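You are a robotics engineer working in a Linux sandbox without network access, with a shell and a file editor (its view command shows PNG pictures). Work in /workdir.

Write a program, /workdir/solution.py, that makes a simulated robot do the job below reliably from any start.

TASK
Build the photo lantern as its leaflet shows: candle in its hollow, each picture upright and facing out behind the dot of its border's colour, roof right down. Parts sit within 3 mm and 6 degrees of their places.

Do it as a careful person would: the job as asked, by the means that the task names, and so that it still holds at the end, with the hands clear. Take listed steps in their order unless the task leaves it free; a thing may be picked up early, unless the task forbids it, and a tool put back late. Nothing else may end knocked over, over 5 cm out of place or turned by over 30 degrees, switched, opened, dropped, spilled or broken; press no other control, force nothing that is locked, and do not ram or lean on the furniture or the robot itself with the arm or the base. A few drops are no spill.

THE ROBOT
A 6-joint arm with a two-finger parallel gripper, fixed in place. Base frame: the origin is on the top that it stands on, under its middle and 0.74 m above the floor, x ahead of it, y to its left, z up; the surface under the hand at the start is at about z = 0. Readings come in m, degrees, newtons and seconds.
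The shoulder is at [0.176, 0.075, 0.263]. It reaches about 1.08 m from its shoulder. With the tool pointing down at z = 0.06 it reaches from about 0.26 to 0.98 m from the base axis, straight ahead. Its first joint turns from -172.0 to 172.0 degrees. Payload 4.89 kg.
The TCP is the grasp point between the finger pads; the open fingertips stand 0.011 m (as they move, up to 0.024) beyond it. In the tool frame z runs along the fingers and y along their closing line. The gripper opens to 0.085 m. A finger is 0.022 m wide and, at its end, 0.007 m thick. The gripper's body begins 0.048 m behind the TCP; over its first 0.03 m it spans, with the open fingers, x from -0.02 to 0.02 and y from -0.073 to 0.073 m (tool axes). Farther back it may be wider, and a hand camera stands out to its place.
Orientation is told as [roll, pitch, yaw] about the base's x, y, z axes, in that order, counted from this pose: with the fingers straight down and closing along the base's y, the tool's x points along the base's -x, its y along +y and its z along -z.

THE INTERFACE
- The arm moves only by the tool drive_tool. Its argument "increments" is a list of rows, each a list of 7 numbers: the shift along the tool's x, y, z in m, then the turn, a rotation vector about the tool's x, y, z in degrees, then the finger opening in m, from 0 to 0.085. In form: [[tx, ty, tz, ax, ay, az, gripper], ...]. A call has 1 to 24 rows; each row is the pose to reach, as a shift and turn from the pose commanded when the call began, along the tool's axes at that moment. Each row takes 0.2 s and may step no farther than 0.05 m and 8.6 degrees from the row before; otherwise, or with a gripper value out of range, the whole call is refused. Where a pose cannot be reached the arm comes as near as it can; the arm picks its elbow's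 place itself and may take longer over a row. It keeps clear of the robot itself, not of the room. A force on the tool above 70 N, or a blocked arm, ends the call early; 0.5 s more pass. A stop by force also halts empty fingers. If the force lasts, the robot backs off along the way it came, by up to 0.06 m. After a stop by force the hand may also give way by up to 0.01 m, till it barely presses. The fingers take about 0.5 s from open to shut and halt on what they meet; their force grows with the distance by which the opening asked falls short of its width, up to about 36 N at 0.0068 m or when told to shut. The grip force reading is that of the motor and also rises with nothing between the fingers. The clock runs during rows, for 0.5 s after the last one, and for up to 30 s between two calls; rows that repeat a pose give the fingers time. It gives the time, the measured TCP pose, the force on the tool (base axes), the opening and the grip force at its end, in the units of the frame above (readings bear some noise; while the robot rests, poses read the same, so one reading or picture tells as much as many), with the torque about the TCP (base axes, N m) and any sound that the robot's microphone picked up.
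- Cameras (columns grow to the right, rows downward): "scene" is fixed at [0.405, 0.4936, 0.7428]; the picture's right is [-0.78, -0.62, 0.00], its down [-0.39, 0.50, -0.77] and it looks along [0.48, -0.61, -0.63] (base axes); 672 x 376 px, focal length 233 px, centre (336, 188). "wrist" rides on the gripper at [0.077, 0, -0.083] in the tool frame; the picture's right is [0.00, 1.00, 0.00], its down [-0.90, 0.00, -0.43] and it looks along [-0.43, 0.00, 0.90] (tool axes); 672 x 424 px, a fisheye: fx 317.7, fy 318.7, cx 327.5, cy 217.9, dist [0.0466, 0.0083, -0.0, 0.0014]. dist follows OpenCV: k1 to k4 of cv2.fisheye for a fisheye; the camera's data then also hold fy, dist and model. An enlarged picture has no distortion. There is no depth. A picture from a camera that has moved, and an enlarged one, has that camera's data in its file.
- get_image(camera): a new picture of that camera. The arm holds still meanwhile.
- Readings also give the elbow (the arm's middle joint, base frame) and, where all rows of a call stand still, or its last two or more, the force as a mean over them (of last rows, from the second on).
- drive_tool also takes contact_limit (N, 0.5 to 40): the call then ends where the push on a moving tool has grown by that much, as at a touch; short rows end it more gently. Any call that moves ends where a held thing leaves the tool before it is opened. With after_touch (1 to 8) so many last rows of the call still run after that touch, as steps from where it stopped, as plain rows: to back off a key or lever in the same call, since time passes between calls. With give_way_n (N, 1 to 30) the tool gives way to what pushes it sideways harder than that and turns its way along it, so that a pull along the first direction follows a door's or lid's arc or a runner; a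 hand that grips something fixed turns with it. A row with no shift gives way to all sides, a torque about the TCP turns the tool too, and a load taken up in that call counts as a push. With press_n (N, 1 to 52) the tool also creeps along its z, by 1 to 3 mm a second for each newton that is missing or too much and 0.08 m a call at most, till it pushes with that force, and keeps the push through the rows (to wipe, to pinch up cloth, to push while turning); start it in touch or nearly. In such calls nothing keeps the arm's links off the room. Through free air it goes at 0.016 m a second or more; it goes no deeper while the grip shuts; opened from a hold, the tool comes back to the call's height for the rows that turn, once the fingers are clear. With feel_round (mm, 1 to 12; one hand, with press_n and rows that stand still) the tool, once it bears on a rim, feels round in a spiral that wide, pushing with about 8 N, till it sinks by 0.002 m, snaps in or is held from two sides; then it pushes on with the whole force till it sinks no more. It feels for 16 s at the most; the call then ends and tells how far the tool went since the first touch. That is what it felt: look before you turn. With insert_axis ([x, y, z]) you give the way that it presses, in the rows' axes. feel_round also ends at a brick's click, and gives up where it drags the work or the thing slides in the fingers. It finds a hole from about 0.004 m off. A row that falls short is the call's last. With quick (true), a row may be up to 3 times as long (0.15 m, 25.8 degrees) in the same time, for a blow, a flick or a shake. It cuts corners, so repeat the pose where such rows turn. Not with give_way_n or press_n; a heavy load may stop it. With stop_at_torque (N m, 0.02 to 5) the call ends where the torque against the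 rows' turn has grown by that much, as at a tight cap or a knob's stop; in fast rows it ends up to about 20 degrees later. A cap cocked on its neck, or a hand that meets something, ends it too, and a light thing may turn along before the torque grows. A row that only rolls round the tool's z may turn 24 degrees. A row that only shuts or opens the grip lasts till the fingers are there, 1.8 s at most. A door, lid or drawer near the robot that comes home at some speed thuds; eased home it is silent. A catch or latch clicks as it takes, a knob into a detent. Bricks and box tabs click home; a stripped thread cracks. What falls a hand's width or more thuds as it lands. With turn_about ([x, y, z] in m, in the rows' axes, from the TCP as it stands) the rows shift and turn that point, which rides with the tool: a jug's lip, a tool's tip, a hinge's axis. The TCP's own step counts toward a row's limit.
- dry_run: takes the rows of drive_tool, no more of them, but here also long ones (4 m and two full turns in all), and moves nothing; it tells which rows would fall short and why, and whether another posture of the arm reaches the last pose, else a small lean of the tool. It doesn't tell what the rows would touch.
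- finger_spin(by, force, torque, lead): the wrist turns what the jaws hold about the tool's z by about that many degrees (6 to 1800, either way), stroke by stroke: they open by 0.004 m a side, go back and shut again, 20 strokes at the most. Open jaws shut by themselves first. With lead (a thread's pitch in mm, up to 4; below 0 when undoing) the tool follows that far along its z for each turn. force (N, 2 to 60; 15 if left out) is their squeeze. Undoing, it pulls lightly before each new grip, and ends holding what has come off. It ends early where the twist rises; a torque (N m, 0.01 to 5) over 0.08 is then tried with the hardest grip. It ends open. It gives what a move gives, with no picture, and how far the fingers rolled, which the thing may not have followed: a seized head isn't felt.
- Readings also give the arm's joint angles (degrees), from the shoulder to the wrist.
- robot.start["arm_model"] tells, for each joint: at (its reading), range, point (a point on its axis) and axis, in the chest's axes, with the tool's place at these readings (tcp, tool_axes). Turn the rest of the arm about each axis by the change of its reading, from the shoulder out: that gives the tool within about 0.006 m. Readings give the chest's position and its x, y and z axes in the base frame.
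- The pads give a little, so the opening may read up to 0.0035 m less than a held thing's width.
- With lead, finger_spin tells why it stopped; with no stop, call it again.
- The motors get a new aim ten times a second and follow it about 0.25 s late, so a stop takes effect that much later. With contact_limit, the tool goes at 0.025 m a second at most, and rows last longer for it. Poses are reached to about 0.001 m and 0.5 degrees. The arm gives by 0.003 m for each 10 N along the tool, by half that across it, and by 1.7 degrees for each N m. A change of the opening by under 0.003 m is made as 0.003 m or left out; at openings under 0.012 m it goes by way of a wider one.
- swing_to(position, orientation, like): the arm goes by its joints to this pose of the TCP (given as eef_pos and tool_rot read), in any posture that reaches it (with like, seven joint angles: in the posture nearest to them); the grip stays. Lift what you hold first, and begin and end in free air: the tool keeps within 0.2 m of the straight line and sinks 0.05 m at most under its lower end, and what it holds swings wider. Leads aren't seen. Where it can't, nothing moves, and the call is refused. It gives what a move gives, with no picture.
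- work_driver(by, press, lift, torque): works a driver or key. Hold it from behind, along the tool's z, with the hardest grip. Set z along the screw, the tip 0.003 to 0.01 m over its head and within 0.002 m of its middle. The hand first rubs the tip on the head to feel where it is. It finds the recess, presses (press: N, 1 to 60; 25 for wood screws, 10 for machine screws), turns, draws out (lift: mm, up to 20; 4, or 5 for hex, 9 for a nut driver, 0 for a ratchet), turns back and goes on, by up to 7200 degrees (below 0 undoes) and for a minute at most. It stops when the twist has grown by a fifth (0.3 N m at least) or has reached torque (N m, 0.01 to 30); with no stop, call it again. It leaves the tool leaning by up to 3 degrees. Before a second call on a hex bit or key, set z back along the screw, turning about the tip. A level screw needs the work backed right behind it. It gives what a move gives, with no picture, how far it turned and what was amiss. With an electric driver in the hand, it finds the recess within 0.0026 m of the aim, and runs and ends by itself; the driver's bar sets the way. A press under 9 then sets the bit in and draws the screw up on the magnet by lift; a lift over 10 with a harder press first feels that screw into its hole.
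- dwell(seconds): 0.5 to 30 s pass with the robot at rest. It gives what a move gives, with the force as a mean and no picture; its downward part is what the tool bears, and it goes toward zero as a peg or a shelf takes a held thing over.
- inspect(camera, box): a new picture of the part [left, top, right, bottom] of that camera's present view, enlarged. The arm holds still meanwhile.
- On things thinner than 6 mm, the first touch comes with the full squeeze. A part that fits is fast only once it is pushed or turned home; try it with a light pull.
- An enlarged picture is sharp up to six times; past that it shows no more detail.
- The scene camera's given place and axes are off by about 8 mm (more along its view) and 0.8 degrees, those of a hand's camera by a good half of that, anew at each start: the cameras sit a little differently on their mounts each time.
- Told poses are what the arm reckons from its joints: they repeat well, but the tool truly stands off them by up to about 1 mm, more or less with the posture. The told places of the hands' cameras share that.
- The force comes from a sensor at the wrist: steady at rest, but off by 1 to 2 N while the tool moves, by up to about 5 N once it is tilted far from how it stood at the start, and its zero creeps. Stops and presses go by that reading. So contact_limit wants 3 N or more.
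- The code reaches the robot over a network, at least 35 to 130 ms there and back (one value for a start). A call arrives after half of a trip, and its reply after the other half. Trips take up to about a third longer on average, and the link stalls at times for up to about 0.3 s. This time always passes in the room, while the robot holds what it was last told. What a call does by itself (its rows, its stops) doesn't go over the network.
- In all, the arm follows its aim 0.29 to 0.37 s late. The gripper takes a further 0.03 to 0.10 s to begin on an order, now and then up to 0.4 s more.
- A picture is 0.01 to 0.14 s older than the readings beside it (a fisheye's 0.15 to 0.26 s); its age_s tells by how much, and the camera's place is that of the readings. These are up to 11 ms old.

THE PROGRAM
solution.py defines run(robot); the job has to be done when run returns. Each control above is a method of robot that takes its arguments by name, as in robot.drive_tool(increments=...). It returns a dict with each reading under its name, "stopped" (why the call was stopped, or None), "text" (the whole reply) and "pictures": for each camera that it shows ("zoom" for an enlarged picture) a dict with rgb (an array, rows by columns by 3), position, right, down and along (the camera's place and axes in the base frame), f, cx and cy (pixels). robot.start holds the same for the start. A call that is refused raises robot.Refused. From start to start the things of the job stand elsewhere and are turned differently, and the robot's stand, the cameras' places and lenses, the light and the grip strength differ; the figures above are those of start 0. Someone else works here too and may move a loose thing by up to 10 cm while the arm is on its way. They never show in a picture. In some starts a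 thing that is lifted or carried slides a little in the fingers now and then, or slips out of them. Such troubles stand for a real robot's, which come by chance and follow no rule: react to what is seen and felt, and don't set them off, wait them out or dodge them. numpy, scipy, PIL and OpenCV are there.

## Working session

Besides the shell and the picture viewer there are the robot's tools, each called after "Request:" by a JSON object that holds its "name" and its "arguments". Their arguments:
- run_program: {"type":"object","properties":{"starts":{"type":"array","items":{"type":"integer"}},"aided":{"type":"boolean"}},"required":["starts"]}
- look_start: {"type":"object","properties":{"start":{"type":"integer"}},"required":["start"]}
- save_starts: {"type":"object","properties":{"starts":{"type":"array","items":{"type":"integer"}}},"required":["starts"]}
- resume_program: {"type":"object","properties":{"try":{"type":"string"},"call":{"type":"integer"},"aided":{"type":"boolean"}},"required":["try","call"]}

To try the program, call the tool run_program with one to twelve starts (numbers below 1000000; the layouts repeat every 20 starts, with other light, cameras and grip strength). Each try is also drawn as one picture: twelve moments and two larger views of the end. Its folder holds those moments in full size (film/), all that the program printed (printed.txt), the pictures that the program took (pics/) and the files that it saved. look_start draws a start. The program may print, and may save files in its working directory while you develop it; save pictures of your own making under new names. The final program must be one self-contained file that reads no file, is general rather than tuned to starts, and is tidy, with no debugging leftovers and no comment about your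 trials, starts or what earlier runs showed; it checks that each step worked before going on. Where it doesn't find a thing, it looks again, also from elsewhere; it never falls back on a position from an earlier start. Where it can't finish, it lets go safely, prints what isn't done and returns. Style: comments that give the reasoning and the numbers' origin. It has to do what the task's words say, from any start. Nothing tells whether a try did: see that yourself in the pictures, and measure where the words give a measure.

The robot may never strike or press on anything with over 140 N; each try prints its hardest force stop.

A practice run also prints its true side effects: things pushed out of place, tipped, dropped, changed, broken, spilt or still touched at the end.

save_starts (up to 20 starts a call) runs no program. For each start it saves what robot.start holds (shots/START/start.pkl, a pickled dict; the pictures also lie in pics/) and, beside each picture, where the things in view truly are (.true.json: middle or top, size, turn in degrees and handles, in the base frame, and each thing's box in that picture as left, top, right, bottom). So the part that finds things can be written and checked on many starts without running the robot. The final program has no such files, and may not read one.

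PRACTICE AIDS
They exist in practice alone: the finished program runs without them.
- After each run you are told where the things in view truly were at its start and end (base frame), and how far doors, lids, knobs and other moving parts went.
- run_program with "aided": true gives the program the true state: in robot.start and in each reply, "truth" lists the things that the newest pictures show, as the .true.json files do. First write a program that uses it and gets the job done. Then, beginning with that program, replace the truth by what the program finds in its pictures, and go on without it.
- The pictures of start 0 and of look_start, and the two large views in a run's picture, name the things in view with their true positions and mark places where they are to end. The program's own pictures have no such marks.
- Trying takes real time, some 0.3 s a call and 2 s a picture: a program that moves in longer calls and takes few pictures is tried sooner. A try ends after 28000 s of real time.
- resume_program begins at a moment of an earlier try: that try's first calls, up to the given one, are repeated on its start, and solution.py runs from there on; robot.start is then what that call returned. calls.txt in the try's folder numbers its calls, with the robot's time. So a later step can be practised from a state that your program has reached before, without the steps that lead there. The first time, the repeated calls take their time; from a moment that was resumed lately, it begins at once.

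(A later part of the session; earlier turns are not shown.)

```bash
cd /workdir; ls; ls src dev runs shots | head -100; cat src/10_geom.py
```

```text
dev
pics
runs
shots
solution.py
src
start0
view
dev:
e1.py
e2.py
e3.py
g1.py
g2.py
g3.py
g4.py
lib0.py
m.py
mont.py
pnp.pkl
truths.py
vis0.py
x_exp.py
x_lib.py

runs:
002_start1
003_start0
004_start0
005_start0
006_start0
007_start0
008_start0
009_start0

shots:
0
1
10
11
12
13
14
15
16
17
18
19
2
3
4
5
6
7
8
9

src:
10_geom.py
20_shapes.py
30_view.py
import itertools

import cv2
import numpy as np
from scipy.optimize import least_squares
from scipy.spatial.transform import Rotation

MM = 0.001


# ---------------------------------------------------------------------------------------------
# Poses are 4 x 4 matrices in metres; turns are rotation vectors in degrees.
# ---------------------------------------------------------------------------------------------

def shift(x=0.0, y=0.0, z=0.0):
    T = np.eye(4)
    T[:3, 3] = x, y, z
    return T


def turn(x=0.0, y=0.0, z=0.0):
    T = np.eye(4)
    T[:3, :3] = Rotation.from_rotvec([x, y, z], degrees=True).as_matrix()
    return T


def from_steps(steps):
    """Pose (or stack of poses) from six numbers each: a shift in mm and a turn in degrees."""
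    steps = np.asarray(steps, float)
    T = np.zeros(steps.shape[:-1] + (4, 4))
    T[..., :3, :3] = Rotation.from_rotvec(steps[..., 3:], degrees=True).as_matrix()
    T[..., :3, 3] = steps[..., :3] * MM
    T[..., 3, 3] = 1
    return T


def to_steps(T):
    return np.r_[T[:3, 3] / MM, Rotation.from_matrix(T[:3, :3]).as_rotvec(degrees=True)]


def between(A, B):
    """Pose B in the axes of pose A."""
    return np.linalg.inv(A) @ B


def carry(T, points):
    return np.asarray(points, float) @ T[:3, :3].T + T[:3, 3]


def heading(T):
    """Direction of a pose's x axis, seen from above, in degrees."""
    return np.degrees(np.arctan2(T[1, 0], T[0, 0]))


def lean(T):
    """Angle between a pose's z axis and the vertical, in degrees."""
    return np.degrees(np.arccos(np.clip(T[2, 2], -1, 1)))


def upright(T):
    return shift(*T[:3, 3]) @ turn(z=heading(T))


def at_height(T, z):
    return shift(z=z - T[2, 3]) @ T


def wrap(angle, period=360.0):
    return (angle + period / 2) % period - period / 2


def norm(v, axis=None):
    return np.linalg.norm(v, axis=axis)


DOWN = turn(y=180)      # the tool's axes when its told orientation is [0, 0, 0]


def hand_down(x, y, z, yaw):
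    return shift(x, y, z) @ turn(z=yaw) @ DOWN
```

```bash
cd /workdir; cat src/20_shapes.py src/30_view.py
```

```text
# ---------------------------------------------------------------------------------------------
# The kit, as measured in enlarged pictures (mm in the shapes, m in the constants).
# ---------------------------------------------------------------------------------------------

class Shape:
    """A part as the cameras see it: points on its edges, and convex solids that hide things."""

    def __init__(self):
        self.points, self.tangents = np.zeros((0, 3)), np.zeros((0, 3))
        self.solids = []

    def _add(self, points, tangents):
        self.points = np.vstack([self.points, points * MM])
        self.tangents = np.vstack([self.tangents, tangents])

    def line(self, a, b, count):
        a, b = np.array(a, float), np.array(b, float)
        along = (np.arange(count)[:, None] + 0.75) / (count + 0.5)      # keeps off the corners
        self._add(a + (b - a) * along, np.tile((b - a) / norm(b - a), (count, 1)))

    def square(self, x, y, z, half, count):
        corners = [(x + i * half, y + j * half, z) for i, j in CORNERS]
        for a, b in zip(corners, corners[1:] + corners[:1]):
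            self.line(a, b, count)

    def circle(self, x, y, z, radius, count):
        a = np.arange(count) * 2 * np.pi / count
        c, s, zero = np.cos(a), np.sin(a), np.zeros(count)
        self._add(np.c_[x + radius * c, y + radius * s, z + zero], np.c_[-s, c, zero])

    def box(self, low, high, counts=(0, 0, 0)):
        """A solid box, with so many points on each of its edges along x, y and z."""
        low, high = np.minimum(low, high).astype(float), np.maximum(low, high).astype(float)
        self.solids.append((np.vstack([np.eye(3), -np.eye(3)]), np.r_[high, -low] * MM))
        for axis, count in enumerate(counts):
            for a in itertools.product(*zip(low, high)):
                if count and a[axis] == low[axis]:
                    self.line(a, np.where(np.arange(3) == axis, high, a), count)

    def cylinder(self, radius, bottom, top):
        a = np.arange(16) * np.pi / 8
        normals = np.vstack([np.c_[np.cos(a), np.sin(a), 0 * a], [[0, 0, 1], [0, 0, -1]]])
        self.solids.append((normals, np.r_[np.full(16, radius * 0.98), top, -bottom] * MM))

    def hides(self, pose, eye, points, margin):
        """Which points lie behind this shape, grown by the margin, as seen from the eye."""
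        local = np.linalg.inv(pose)
        eye = carry(local, eye)
        rays = carry(local, points) - eye
        hidden = np.zeros(len(points), bool)
        for normals, offsets in self.solids:
            speed = rays @ normals.T + 1e-12
            reach = (offsets + margin - normals @ eye) / speed
            enter = np.where(speed < 0, reach, 0).max(1)
            leave = np.where(speed > 0, reach, 1).min(1)
            hidden |= enter < np.minimum(leave, 1)
        return hidden


CORNERS = [(1, 1), (-1, 1), (-1, -1), (1, -1)]
MAT_Z = 0.009           # top of the work mat
BASE_HEIGHT = 0.026
PITCH = 0.040           # the posts' holes, from the base's middle along both axes
DOT_PLACE, DOT_RADIUS = 0.0525, 0.0065
HOLLOW_DEPTH = 0.006
POST_BODY, TENON = 0.100, 0.011
PANE_HEIGHT = 0.098
CANDLE_BODY = 0.016
ROOF_HEIGHT = 0.067


def base_shape():
    """Origin in the middle of the top face."""
    s = Shape()
    s.box((-62, -62, -26), (62, 62, 0))
    s.square(0, 0, 0, 62, 24)
    s.circle(0, 0, 0, 19.5, 24)
    for i, j in CORNERS:
        s.square(40 * i, 40 * j, 0, 4.76, 4)
        s.circle(26.25 * (i + j), 26.25 * (j - i), 0, 6.45, 12)
    return s


def post_shape():
    """Origin in the lower shoulder: four bars with 3.5 mm grooves between, 9 mm tenons."""
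    s = Shape()
    for i, j in CORNERS:
        s.box((1.75 * i, 1.75 * j, 0), (7 * i, 7 * j, 100), (3, 3, 0))
        for x, y in (7, 7), (7, 1.75), (1.75, 7):
            s.line((x * i, y * j, 0), (x * i, y * j, 100), 16)
    s.box((-3.5, -3.5, 0), (3.5, 3.5, 100))
    for bottom, top in (-11, 0), (100, 111):
        s.box((-4.2, -4.2, bottom), (4.2, 4.2, top))
    for z in -10.4, 110.4:          # the tenons' edges are rounded by about 1 mm
        s.square(0, 0, z, 4.4, 3)
    return s


def pane_shape():
    """Origin in the middle of the lower edge; the picture faces +y."""
    s = Shape()
    s.box((-36, -1.5, 0), (36, 1.5, 98), (16, 3, 20))
    return s


def candle_shape():
    s = Shape()
    s.cylinder(19, 0, 16)
    s.cylinder(4, 16, 35)
    s.circle(0, 0, 0, 19, 40)
    s.circle(0, 0, 16, 19, 40)
    return s


def roof_shape():
    """Origin in the middle of the underside: a slab, a low pyramid and a knob with a lip."""
    s = Shape()
    s.box((-54, -54, 0), (54, 54, 14), (24, 24, 4))
    s.cylinder(14, 14, 63)
    s.cylinder(16, 63, 67)
    s.circle(0, 0, 67, 15.9, 32)
    return s


def fingertip(opening):
    """How far the fingertips stand beyond the TCP: 11 mm when open, 24 mm when shut."""
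    return 0.024 - 0.013 * (opening / 0.085) ** 2.3


def gripper_shape(opening):
    """What of the gripper can hide things from the wrist camera, in the tool's axes."""
    s = Shape()
    gap, tip = opening / 2 / MM, fingertip(opening) / MM
    for side in 1, -1:
        s.box((-11, side * gap, tip - 40), (11, side * (gap + 8), tip))
        s.box((-14, side * (gap + 5), tip - 45), (14, side * (gap + 20), tip - 18))
        s.box((-20, side * (gap + 1), -90), (20, side * 75, tip - 42))
    s.box((-38, -45, -130), (38, 45, -66))
    return s


BASE, POST, PANE, CANDLE, ROOF = base_shape(), post_shape(), pane_shape(), candle_shape(), roof_shape()


# ---------------------------------------------------------------------------------------------
# Pictures, and fitting a shape's edges to them.
# ---------------------------------------------------------------------------------------------

class View:
    """A picture with its camera's pose, and the (shape, pose) pairs that may block the view."""

    def __init__(self, picture, pose, blockers=(), tool=None):
        self.rgb = picture["rgb"].astype(np.float32)
        self.pose, self.eye, self.tool = pose, pose[:3, 3], tool
        self.blockers = list(blockers)
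        self.focal = np.array([picture["f"], picture.get("fy", picture["f"])], float)
        self.centre = np.array([picture["cx"], picture["cy"]], float)
        self.dist = picture["dist"] if picture.get("model") == "fisheye" else None
        self.size = np.array(self.rgb.shape[1::-1])

    def project(self, points):
        v = (np.asarray(points) - self.eye) @ self.pose[:3, :3]
        if self.dist is None:
            return self.centre + self.focal * v[..., :2] / np.maximum(v[..., 2:], 1e-4)
        r = np.hypot(v[..., 0], v[..., 1]) + 1e-12
        angle = np.arctan2(r, v[..., 2])
        bent = angle * np.polyval([*self.dist[::-1], 1], angle ** 2)
        return self.centre + self.focal * v[..., :2] * (bent / r)[..., None]

    def scale(self, points):
        """Pixels for each metre across the view at these points."""
        v = (np.asarray(points) - self.eye) @ self.pose[:3, :3]
        return self.focal[0] / (np.maximum(v[..., 2], 1e-4) if self.dist is None else norm(v, -1))

    def shows(self, points, others=(), margin=1.0 * MM):
        uv = self.project(points)
        seen = ((uv > 4) & (uv < self.size - 5)).all(-1)
        for shape, pose in self.blockers + list(others):
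            seen &= ~shape.hides(pose, self.eye, points, margin)
        return seen

    def outline(self, shape, pose, others=()):
        """The shape's edge points that can be seen: their numbers, pixels and unit normals."""
        points = carry(pose, shape.points)
        uv = self.project(points)
        along = self.project(points + 1e-4 * shape.tangents @ pose[:3, :3].T) - uv
        length = norm(along, 1) + 1e-12
        seen = self.shows(points, others) & ~shape.hides(pose, self.eye, points, -0.03 * MM)
        seen &= length > 0.15e-4 * self.scale(points)       # not edges that point at the camera
        return np.flatnonzero(seen), uv[seen], (along[:, ::-1] * [1, -1] / length[:, None])[seen]


def sample(image, uv):
    """Bilinear look-up at pixel positions of any array shape."""
    flat = uv.reshape(-1, 2).astype(np.float32)
    rows = -(-len(flat) // 4096)            # remap wants a grid with sides under 32767
    grid = np.resize(flat, (rows, min(len(flat), 4096), 2))
    got = cv2.remap(image, grid, None, cv2.INTER_LINEAR, borderMode=cv2.BORDER_REPLICATE)
    return got.reshape(-1, *image.shape[2:])[:len(flat)].reshape(uv.shape[:-1] + image.shape[2:])


EDGE_CONTRAST = 9.0     # colour step over two pixels (of 255) that stands clear of the grain


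def nearest_edges(view, uv, normals, reach):
    """Offset in pixels along each normal to the best colour step, and whether there is one."""
    steps = np.arange(-np.ceil(reach) - 2, np.ceil(reach) + 2.1, 0.5)
    tangents = normals[:, ::-1] * [1, -1]
    line = uv[:, None] + normals[:, None] * steps[:, None]
    profile = np.mean([sample(view.rgb, line + k * tangents[:, None]) for k in (-2, -1, 0, 1, 2)], 0)
    change, steps = norm(profile[:, 4:] - profile[:, :-4], 2), steps[2:-2]
    left, middle, right = change[:, :-4], change[:, 2:-2], change[:, 4:]
    peak = (middle >= change[:, 1:-3]) & (middle >= change[:, 3:-1]) & (middle > EDGE_CONTRAST)
    merit = peak * np.sqrt(middle) * np.exp(-0.5 * (steps[2:-2] / reach) ** 2)
    pick = np.arange(len(uv)), merit.argmax(1)
    bend = np.minimum(left[pick] - 2 * middle[pick] + right[pick], -1e-6)
    return steps[2:-2][pick[1]] + np.clip(0.5 * (left[pick] - right[pick]) / bend, -0.5, 0.5), peak[pick]


def fit(views, shape, guess, spread, others=(), reach=1.5 * MM):
    """Moves the guess till the shape's edges lie on the pictures' edges.

    spread: how far the guess may be off, in mm and degrees along and about its own axes.
    Returns the pose and the share of the visible edge points that have an edge within a pixel.
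    """
    spread = np.maximum(spread, 1e-3)
    x = np.zeros(6)
    share = 0.0
    for stage in 1, 0.6, 0.35, 0.2, 0.1, 0.1:
        pose = guess @ from_steps(x)
        found, close, total = [], 0, 0
        for view in views:
            index, uv, normals = view.outline(shape, pose, others)
            if len(index):
                pixels = max(1.5, stage * reach * view.scale(pose[:3, 3]))
                offset, ok = nearest_edges(view, uv, normals, pixels)
                goal = (uv * normals).sum(1) + offset
                found.append((view, shape.points[index[ok]], normals[ok], goal[ok], pixels / 4))
                close, total = close + (ok & (abs(offset) < 1)).sum(), total + len(index)
        if sum(len(f[1]) for f in found) < 12:
            return guess, 0.0
        share = close / total

        def misses(x):
            T = guess @ from_steps(x)
            return np.concatenate([((v.project(carry(T, p)) * n).sum(1) - g) / s
                                   for v, p, n, g, s in found])

        for _ in range(4):      # Gauss-Newton with Cauchy weights, held by the guess's spread
            r = misses(x)
            J = np.array([misses(x + 1e-3 * e) - r for e in np.eye(6)]).T / 1e-3
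            JW = J.T / (1 + r ** 2) / 4         # neighbouring points share much of their error
            x = x - np.linalg.solve(JW @ J + np.diag(spread ** -2.0), JW @ r + x / spread ** 2)
    return guess @ from_steps(x), share
```

```bash
cd /workdir; cat dev/x_lib.py dev/x_exp.py dev/g2.py
```

```text
import pickle
np.set_printoptions(suppress=True,linewidth=170,precision=2)
CAM=np.eye(4); CAM[:3,:3]=np.array([[0,1,0],[-.90259,0,-.43051],[-.43051,0,.90259]]).T; CAM[:3,3]=[.077,0,-.0835]
def picpose(p):
    T=np.eye(4); u,_,v=np.linalg.svd(np.array([p['right'],p['down'],p['along']]).T); T[:3,:3]=u@v; T[:3,3]=p['position']; return T
class X:
    def __init__(s,robot):
        s.r=robot; s.last=robot.start; s.cmd=s.tool(); s.g=.085; s.n=0
        s.mount=shift(*np.array([77-2.95,-3.68,-83-3.97])*MM)@turn(-.64,.2,.03)@shift(*-CAM[:3,3])@CAM
    def tool(s):
        T=shift(*s.last['eef_pos']); T[:3,:3]=Rotation.from_euler('xyz',s.last['tool_rot'],degrees=True).as_matrix(); return T@DOWN
    def say(s,t,ref=None):
        l=s.last; ref=s.cmd if ref is None else ref
        print(t,'t%.0f'%l['clock'],to_steps(between(ref,s.tool())),'F',l['force'],'T',l['wrist_torque'],'g',l['grip_width'],(l['stopped'] or '')[:60],[x for x in l['text'].split('\n') if x.split(':')[0] not in l or 'sound' in x][:3])
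    def move(s,T=None,g=None,step=.04,hold=2,**kw):
        T=s.cmd if T is None else T
        if g is not None: s.g=g
        while True:
            d=to_steps(between(s.cmd,T)); n=int(max(1,np.ceil(norm(d[:3])*MM/step-1e-6),np.ceil(norm(d[3:])/8)))
            m=min(n,24-hold); rows=[[*(d[:3]*MM*k/n),*(d[3:]*k/n),s.g] for k in range(1,m+1)]
            if m==n: rows+=[rows[-1]]*hold
            s.last=s.r.drive_tool(increments=[[float(x) for x in r] for r in rows],**kw)
            if s.last['stopped'] or 'press_n' in kw: s.cmd=s.tool(); return
            s.cmd=s.cmd@from_steps(d*m/n)
            if m==n: return
    def look(s,P,half):
        v=View(s.r.start['pictures']['wrist'],s.tool()@s.mount); u=v.project(P); h=max(28,half*v.scale(P))
        box=np.clip(np.r_[u-h,u+h],0,[672,424,672,424])
        p=s.r.inspect(camera='wrist',box=[int(b) for b in box])['pictures']['zoom']
        T=picpose(p)@np.linalg.inv(CAM); T[:3,3]=s.last['eef_pos']
        return View(p,T@s.mount,[(gripper_shape(s.last['grip_width']),T)],T)
    def draw(s,v,items,tag):
        im=cv2.resize(v.rgb[...,::-1].astype(np.uint8),None,fx=1.5,fy=1.5,interpolation=cv2.INTER_CUBIC)
        for sh,T,oth in items:
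            for u in v.outline(sh,T,oth)[1]: cv2.circle(im,tuple(np.int32(((u+.5)*1.5-.5)*16)),18,(0,0,255),-1,cv2.LINE_AA,4)
        s.n+=1; cv2.imwrite('o%02d_%s.png'%(s.n,tag),im)
def thing(robot,name):
    return [t for t in robot.start['truth'] if name in t['name']]
def run(robot):
    A=X(robot)
    b=thing(robot,'lantern base')[0]; B=shift(*b['centre'][:2],.035)@turn(z=47)
    A.move(hand_down(.48,-.2,.36,0)); A.move(hand_down(.48,0,.3,47))
    placed=[]
    for k,(i,j) in enumerate(CORNERS):
      for attempt in range(3):
        p=thing(robot,'post')[3-k]['centre']; P=shift(p[0],p[1],.023)@turn(z=45)
        A.move(at_height(A.cmd,.29)); A.move(hand_down(p[0],p[1],.29,45)); A.move(hand_down(p[0],p[1],.175,45),g=.04)
        v=A.look(carry(P,[0,0,.07]),.04); P,q=fit([v],POST,P,[2,2,.7,.1,.1,2])
        A.move(P@shift(z=.1)@DOWN,step=.02); A.move(g=0,hold=3); G=between(A.tool(),P)
        A.move(shift(z=.02)@A.cmd,step=.005); A.say('lift1'); A.move(at_height(A.cmd,.29)); A.say('lift2')
        if A.last['grip_width']>.01: break
      S=B@shift(i*PITCH,j*PITCH,0)
      A.move(at_height(S@np.linalg.inv(G),.29)); A.move(shift(z=TENON+.004)@S@np.linalg.inv(G))
      v=A.look(carry(S,[0,0,.04]),.075); H=v.tool@G
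      B,qb=fit([v],BASE,B,[2,2,1,.05,.05,1],placed+[(POST,H)]); S=B@shift(i*PITCH,j*PITCH,0)
      H,qh=fit([v],POST,H,[.7,.5,1,.4,.4,.4]); G=between(v.tool,H)
      off=[(0,0),(1,0),(0,1),(0,0)][k]
      goal=S@shift(off[0]*MM,off[1]*MM,0)
      A.move(shift(z=TENON+.002)@goal@np.linalg.inv(G)); print('tip vs hole',to_steps(between(S,A.tool()@G)),qh)
      ref=S@np.linalg.inv(G)
      A.move(A.cmd@shift(z=.016),step=.002,hold=0,contact_limit=5); A.say('down',ref)
      if to_steps(between(S,A.tool()@G))[2]>3:
          A.move(hold=3,press_n=8,feel_round=4); A.say('feel',ref)
      A.move(g=.035,hold=3); A.move(A.cmd@shift(z=-.06),step=.02)
      placed.append((POST,S))
    A.move(at_height(A.cmd,.29))
    print('STATE',to_steps(B).tolist())
    posts=[T for _,T in placed]; panes=[]
    for name,side in [('lake',90),('sunset',180),('daisy',0),('poppy',270)]:
        p=thing(robot,name)[0]['centre']; P=shift(p[0],p[1],.058)@turn(z=45)@turn(x=-1.8)@shift(z=-.049)
        A.move(at_height(A.cmd,.29)); A.move(hand_down(p[0],p[1],.29,45)); A.move(hand_down(p[0],p[1],.15,45),g=.03)
        v=A.look(carry(P,[0,0,.07]),.05); P,q=fit([v],PANE,P,[2,1,.5,1,.1,1]); A.draw(v,[(PANE,P,[])],'pane'); print(name,to_steps(P),q)
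        A.move(P@shift(z=.096)@DOWN,step=.02); A.move(g=0,hold=3); G=between(A.tool(),P); A.say('grip')
        A.move(A.cmd@shift(z=-.025),step=.005); A.say('lift1'); A.move(at_height(A.cmd,.29)); A.say('lift2')
        S=B@turn(z=side-90)@shift(y=PITCH)
        if side==270: S=B@turn(z=180)@shift(y=PITCH); 
        Gi=np.linalg.inv(G)
        if side==270: A.move(hand_down(*A.cmd[:3,3],-45))
        A.move(at_height(S@Gi,.29)); A.move(shift(z=.115)@S@Gi)
        v=A.look(carry(S,[0,0,.135]),.06); H=v.tool@G
        H,qh=fit([v],PANE,H,[.7,.5,1,.4,.4,.4]); print(' inhand',to_steps(between(G,between(v.tool,H))),qh); G=between(v.tool,H); Gi=np.linalg.inv(G)
        two=sorted(range(4),key=lambda n:norm(posts[n][:3,3]-S[:3,3]))[:2]; tops=[]
        for n in two:
            oth=[(PANE,H)]+panes+[(POST,T) for m,T in enumerate(posts) if m!=n]
            T,q=fit([v],POST,posts[n],[.3,.3,.3,1,1,2],oth); tops.append(carry(np.linalg.inv(S)@T,[0,0,.1])); print('  post',to_steps(between(posts[n],T)),q,tops[-1]/MM)
        A.draw(v,[(PANE,H,[])]+[(POST,posts[n],[(PANE,H)]) for n in two],'panehover')
        tops.sort(key=lambda t:t[0]); m=np.mean(tops,0); a=np.degrees(np.arctan2(*(tops[1]-tops[0])[1::-1]))
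        S2=S@shift(m[0],m[1],0)@turn(z=a)
        A.move(shift(z=.113)@S2@Gi); print(' pane vs slot',to_steps(between(S2,A.tool()@G))); ref=S2@Gi
        for st in range(3):
            A.move(A.cmd@shift(z=.006),step=.002,hold=1,contact_limit=4); A.say(' down',ref)
            v=A.look(carry(S,[0,0,.115]),.05); A.draw(v,[],'ins')
            if A.last['stopped']: break
        if not A.last['stopped']:
            A.move(A.cmd@shift(z=.098),step=.005,hold=0,contact_limit=5); A.say(' down',ref)
        if to_steps(between(S,A.tool()@G))[2]>3: print('FAILED'); return
        A.move(g=.025,hold=3); A.move(A.cmd@shift(z=-.06),step=.02); panes.append((PANE,S))
exec(open('dev/vis0.py').read())
O=pickle.load(open('dev/pnp.pkl','rb'))
M=np.array([[0,1,0],[-.9026,0,-.4304],[-.4304,0,.9026]]).T; M=ortho(M)
for mode in['cam','tool']:
    def res(x,show=False):
        r=[]
        for o in O:
            toolR=o['camR']@M.T
            if mode=='cam': t=o['camt']+toolR@x[:3]/1000
            else: t=o['tp']+toolR@(np.array([.077,0,-.083])+x[:3]/1000)
            R=toolR@rv(x[3:6])@M
            Rb=R@o['Rcb']; tb=t+R@o['tcb']
            e=np.r_[(tb-[.48,.009,.035])*1000-x[6:9],Rot.from_matrix(Rb@(rv(x[9:12])@Rz(47)).T).as_rotvec(degrees=True)*4]
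            r.append(e)
            if show: print(np.round(e[:3],2),np.round(e[3:]/4,3),o['J'])
        return np.concatenate(r)
    o=least_squares(res,np.zeros(12)); print(mode,np.round(o.x,2),np.sqrt(np.mean(o.fun**2))); res(o.x,True)
for o in O: print(np.round((o['camt']-o['tp']-o['camR']@M.T@[.077,0,-.0835])*1000,2))
```

View /workdir/start0/pics/000_scene.png

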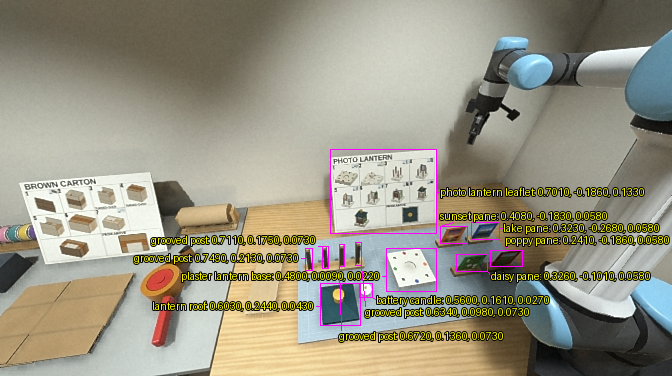

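View /workdir/start0/pics/000_wrist.png

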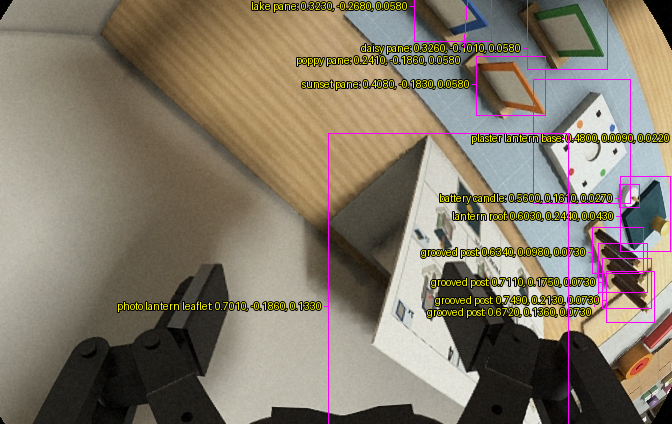

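```bash
cd /workdir; ls runs/009_start0 runs/009_start0/pics | head -80; cat dev/truths.py; python3 dev/truths.py | head -60; cat shots/0/pics/*scene*.true.json | head -c 3000; ls view
```

```text
runs/009_start0:
calls.txt
film
film.png
o01_pane.png
o02_panehover.png
o03_ins.png
o04_ins.png
o05_ins.png
o06_pane.png
o07_panehover.png
o08_ins.png
o09_ins.png
o10_ins.png
o11_pane.png
o12_panehover.png
o13_ins.png
o14_ins.png
o15_ins.png
o16_pane.png
o17_panehover.png
o18_ins.png
o19_ins.png
o20_ins.png
pics
printed.txt
solution.py

runs/009_start0/pics:
000_scene.json
000_scene.png
000_wrist.json
000_wrist.png
007_zoom.json
007_zoom.png
016_zoom.json
016_zoom.png
027_zoom.json
027_zoom.png
036_zoom.json
036_zoom.png
046_zoom.json
046_zoom.png
055_zoom.json
055_zoom.png
065_zoom.json
065_zoom.png
074_zoom.json
074_zoom.png
085_zoom.json
085_zoom.png
094_zoom.json
094_zoom.png
097_zoom.json
097_zoom.png
099_zoom.json
099_zoom.png
102_zoom.json
102_zoom.png
110_zoom.json
110_zoom.png
119_zoom.json
119_zoom.png
122_zoom.json
122_zoom.png
124_zoom.json
124_zoom.png
126_zoom.json
126_zoom.png
135_zoom.json
135_zoom.png
143_zoom.json
143_zoom.png
146_zoom.json
146_zoom.png
148_zoom.json
148_zoom.png
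150_zoom.json
150_zoom.png
158_zoom.json
import pickle, numpy as np, json
for i in range(20):
    s=pickle.load(open(f'shots/{i}/start.pkl','rb'))
    T={}
    for c in ['scene','wrist']:
        for t in json.load(open(f'shots/{i}/pics/000_{c}.true.json'))['things']:
            T[(t['name'],tuple(t['centre']))]=t
    print('==',i, s['eef_pos'])
    for t in T.values():
        c=t['centre']
        print('    %-28s'%t['name'],c,'r=%.2f'%np.hypot(c[0],c[1]),t['yaw'],t['tilt'],t['foot_top_z'], {k:v for k,v in t.items() if k not in('name','centre','size','yaw','tilt','foot_top_z','box')} or '')
== 0 [0.4838, -0.4033, 0.3404]
    plaster lantern base         [0.48, 0.009, 0.022] r=0.48 47.0 0 [0.009, 0.035] 
    battery candle               [0.56, 0.161, 0.027] r=0.58 -50.0 0 [0.009, 0.044] 
    grooved post                 [0.749, 0.213, 0.073] r=0.78 -135.0 0 [0.012, 0.134] 
    grooved post                 [0.711, 0.175, 0.073] r=0.73 -135.0 0 [0.012, 0.134] 
    grooved post                 [0.672, 0.136, 0.073] r=0.69 -135.0 0 [0.012, 0.134] 
    grooved post                 [0.634, 0.098, 0.073] r=0.64 -135.0 0 [0.012, 0.134] 
    lake pane                    [0.323, -0.268, 0.058] r=0.42 -135.0 2 [0.009, 0.108] 
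    sunset pane                  [0.408, -0.183, 0.058] r=0.45 -135.0 2 [0.009, 0.108] 
    daisy pane                   [0.326, -0.101, 0.058] r=0.34 -135.0 2 [0.009, 0.108] 
    poppy pane                   [0.241, -0.186, 0.058] r=0.30 -135.0 2 [0.009, 0.108] 
    lantern roof                 [0.603, 0.244, 0.043] r=0.65 -135.0 0 [0.009, 0.076] 
    photo lantern leaflet        [0.701, -0.186, 0.133] r=0.73 -136.0 0 [0.0, 0.265] 
== 1 [0.4902, -0.0444, 0.277]
    plaster lantern base         [0.418, -0.357, 0.022] r=0.55 -109.0 0 [0.009, 0.035] 
    battery candle               [0.59, -0.261, 0.027] r=0.65 31.0 0 [0.009, 0.044] 
    grooved post                 [0.78, -0.379, 0.073] r=0.87 -180.0 0 [0.012, 0.134] 
    grooved post                 [0.726, -0.379, 0.073] r=0.82 -180.0 0 [0.012, 0.134] 
    grooved post                 [0.672, -0.379, 0.073] r=0.77 -180.0 0 [0.012, 0.134] 
    grooved post                 [0.618, -0.379, 0.073] r=0.72 -180.0 0 [0.012, 0.134] 
    lake pane                    [0.139, -0.417, 0.058] r=0.44 -180.0 2 [0.009, 0.108] 
    sunset pane                  [0.259, -0.417, 0.058] r=0.49 -180.0 2 [0.009, 0.108] 
    daisy pane                   [0.259, -0.302, 0.058] r=0.40 -180.0 2 [0.009, 0.108] 
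    poppy pane                   [0.139, -0.302, 0.058] r=0.33 -180.0 2 [0.009, 0.108] 
    lantern roof                 [0.699, -0.254, 0.043] r=0.74 -180.0 0 [0.009, 0.076] 
    photo lantern project board  [0.444, -0.334, 0.013] r=0.56 -180.0 0 [0.0, 0.025] 
== 2 [-0.1383, -0.7633, 0.3457]
    plaster lantern base         [0.332, -0.562, 0.022] r=0.65 93.0 0 [0.009, 0.035] 
    battery candle               [0.225, -0.463, 0.027] r=0.51 120.0 0 [0.009, 0.044] 
    grooved post                 [0.321, -0.171, 0.073] r=0.36 -90.0 0 [0.012, 0.134] 
    grooved post                 [0.321, -0.225, 0.073] r=0.39 -90.0 0 [0.012, 0.134] 
    grooved post                 [0.321, -0.279, 0.073] r=0.43 -90.0 0 [0.012, 0.134] 
    grooved post                 [0.321, -0.333, 0.073] r=0.46 -90.0 0 [0.012, 0.134] 
    lake pane                    [0.359, -0.812, 0.058] r=0.89 -90.0 2 [0.009, 0.108] 
    sunset pane                  [0.359, -0.692, 0.058] r=0.78 -90.0 2 [0.009, 0.108] 
    daisy pane                   [0.244, -0.692, 0.058] r=0.73 -90.0 2 [0.009, 0.108] 
    poppy pane                   [0.244, -0.812, 0.058] r=0.85 -90.0 2 [0.009, 0.108] 
    lantern roof                 [0.196, -0.252, 0.043] r=0.32 -90.0 0 [0.009, 0.076] 
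== 3 [0.4392, -0.3028, 0.3284]
    plaster lantern base         [0.574, -0.001, 0.022] r=0.57 -178.0 0 [0.009, 0.035] 
    battery candle               [0.543, 0.182, 0.027] r=0.57 -144.0 0 [0.009, 0.044] 
    grooved post                 [0.749, 0.213, 0.073] r=0.78 -135.0 0 [0.012, 0.134] 
    grooved post                 [0.711, 0.175, 0.073] r=0.73 -135.0 0 [0.012, 0.134] 
    grooved post                 [0.672, 0.136, 0.073] r=0.69 -135.0 0 [0.012, 0.134] 
    grooved post                 [0.634, 0.098, 0.073] r=0.64 -135.0 0 [0.012, 0.134] 
    lake pane                    [0.323, -0.268, 0.058] r=0.42 -135.0 2 [0.009, 0.108] 
    sunset pane                  [0.408, -0.183, 0.058] r=0.45 -135.0 2 [0.009, 0.108] 
    daisy pane                   [0.326, -0.101, 0.058] r=0.34 -135.0 2 [0.009, 0.108] 
    poppy pane                   [0.241, -0.186, 0.058] r=0.30 -135.0 2 [0.009, 0.108] 
    lantern roof                 [0.641, 0.227, 0.043] r=0.68 -126.0 0 [0.009, 0.076] 
    photo lantern leaflet        [0.643, -0.245, 0.133] r=0.69 -135.0 0 [0.0, 0.265] 
    photo lantern project board  [0.479, 0.007, 0.013] r=0.48 -135.0 0 [0.0, 0.025] 
== 4 [0.5087, -0.1148, 0.3584]
    plaster lantern base         [0.509, -0.037, 0.022] r=0.51 53.0 0 [0.009, 0.035] 
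    battery candle               [0.535, 0.167, 0.027] r=0.56 163.0 0 [0.009, 0.044] 
    grooved post                 [0.749, 0.213, 0.073] r=0.78 -135.0 0 [0.012, 0.134] 
    grooved post                 [0.711, 0.175, 0.073] r=0.73 -135.0 0 [0.012, 0.134] 
    grooved post                 [0.672, 0.136, 0.073] r=0.69 -135.0 0 [0.012, 0.134] 
    grooved post                 [0.634, 0.098, 0.073] r=0.64 -135.0 0 [0.012, 0.134] 
    lake pane                    [0.323, -0.268, 0.058] r=0.42 -135.0 2 [0.009, 0.108] 
{"time_s": 0.0, "things": [{"name": "plaster lantern base", "centre": [0.48, 0.009, 0.022], "size": [0.124, 0.124, 0.026], "yaw": 47.0, "tilt": 0, "foot_top_z": [0.009, 0.035], "box": [386, 248, 436, 291]}, {"name": "battery candle", "centre": [0.56, 0.161, 0.027], "size": [0.038, 0.038, 0.035], "yaw": -50.0, "tilt": 0, "foot_top_z": [0.009, 0.044], "box": [359, 283, 372, 297]}, {"name": "grooved post", "centre": [0.749, 0.213, 0.073], "size": [0.014, 0.014, 0.122], "yaw": -135.0, "tilt": 0, "foot_top_z": [0.012, 0.134], "box": [305, 248, 312, 270]}, {"name": "grooved post", "centre": [0.711, 0.175, 0.073], "size": [0.014, 0.014, 0.122], "yaw": -135.0, "tilt": 0, "foot_top_z": [0.012, 0.134], "box": [322, 246, 328, 268]}, {"name": "grooved post", "centre": [0.672, 0.136, 0.073], "size": [0.014, 0.014, 0.122], "yaw": -135.0, "tilt": 0, "foot_top_z": [0.012, 0.134], "box": [339, 244, 344, 266]}, {"name": "grooved post", "centre": [0.634, 0.098, 0.073], "size": [0.014, 0.014, 0.122], "yaw": -135.0, "tilt": 0, "foot_top_z": [0.012, 0.134], "box": [355, 242, 361, 265]}, {"name": "lake pane", "centre": [0.323, -0.268, 0.058], "size": [0.072, 0.003, 0.098], "yaw": -135.0, "tilt": 2, "foot_top_z": [0.009, 0.108], "box": [471, 222, 499, 239]}, {"name": "sunset pane",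 "centre": [0.408, -0.183, 0.058], "size": [0.072, 0.003, 0.098], "yaw": -135.0, "tilt": 2, "foot_top_z": [0.009, 0.108], "box": [440, 226, 467, 243]}, {"name": "daisy pane", "centre": [0.326, -0.101, 0.058], "size": [0.072, 0.003, 0.098], "yaw": -135.0, "tilt": 2, "foot_top_z": [0.009, 0.108], "box": [456, 254, 487, 271]}, {"name": "poppy pane", "centre": [0.241, -0.186, 0.058], "size": [0.072, 0.003, 0.098], "yaw": -135.0, "tilt": 2, "foot_top_z": [0.009, 0.108], "box": [490, 250, 522, 266]}, {"name": "lantern roof", "centre": [0.603, 0.244, 0.043], "size": [0.108, 0.108, 0.067], "yaw": -135.0, "tilt": 0, "foot_top_z": [0.009, 0.076], "box": [320, 283, 360, 325]}, {"name": "photo lantern leaflet", "centre": [0.701, -0.186, 0.133], "size": [0.42, 0.193, 0.265], "yaw": -136.0, "tilt": 0, "foot_top_z": [0.0, 0.265], "box": [330, 149, 436, 233]}]}a.png
b.png
c.png
p0.png
p1.png
p2.png
q0.png
q1.png
q2.png
scene0.png
scene1.png
wrist0.png
wrist1.pngTraceback (most recent call last):
  File "/workdir/dev/truths.py", line 11, in <module>
    print('    %-28s'%t['name'],c,'r=%.2f'%np.hypot(c[0],c[1]),t['yaw'],t['tilt'],t['foot_top_z'], {k:v for k,v in t.items() if k not in('name','centre','size','yaw','tilt','foot_top_z','box')} or '')
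    ~~~~~^^^^^^^^^^^^^^^^^^^^^^^^^^^^^^^^^^^^^^^^^^^^^^^^^^^^^^^^^^^^^^^^^^^^^^^^^^^^^^^^^^^^^^^^^^^^^^^^^^^^^^^^^^^^^^^^^^^^^^^^^^^^^^^^^^^^^^^^^^^^^^^^^^^^^^^^^^^^^^^^^^^^^^^^^^^^^^^^^^^^^^^^^^^^^^^
BrokenPipeError: [Errno 32] Broken pipe
```

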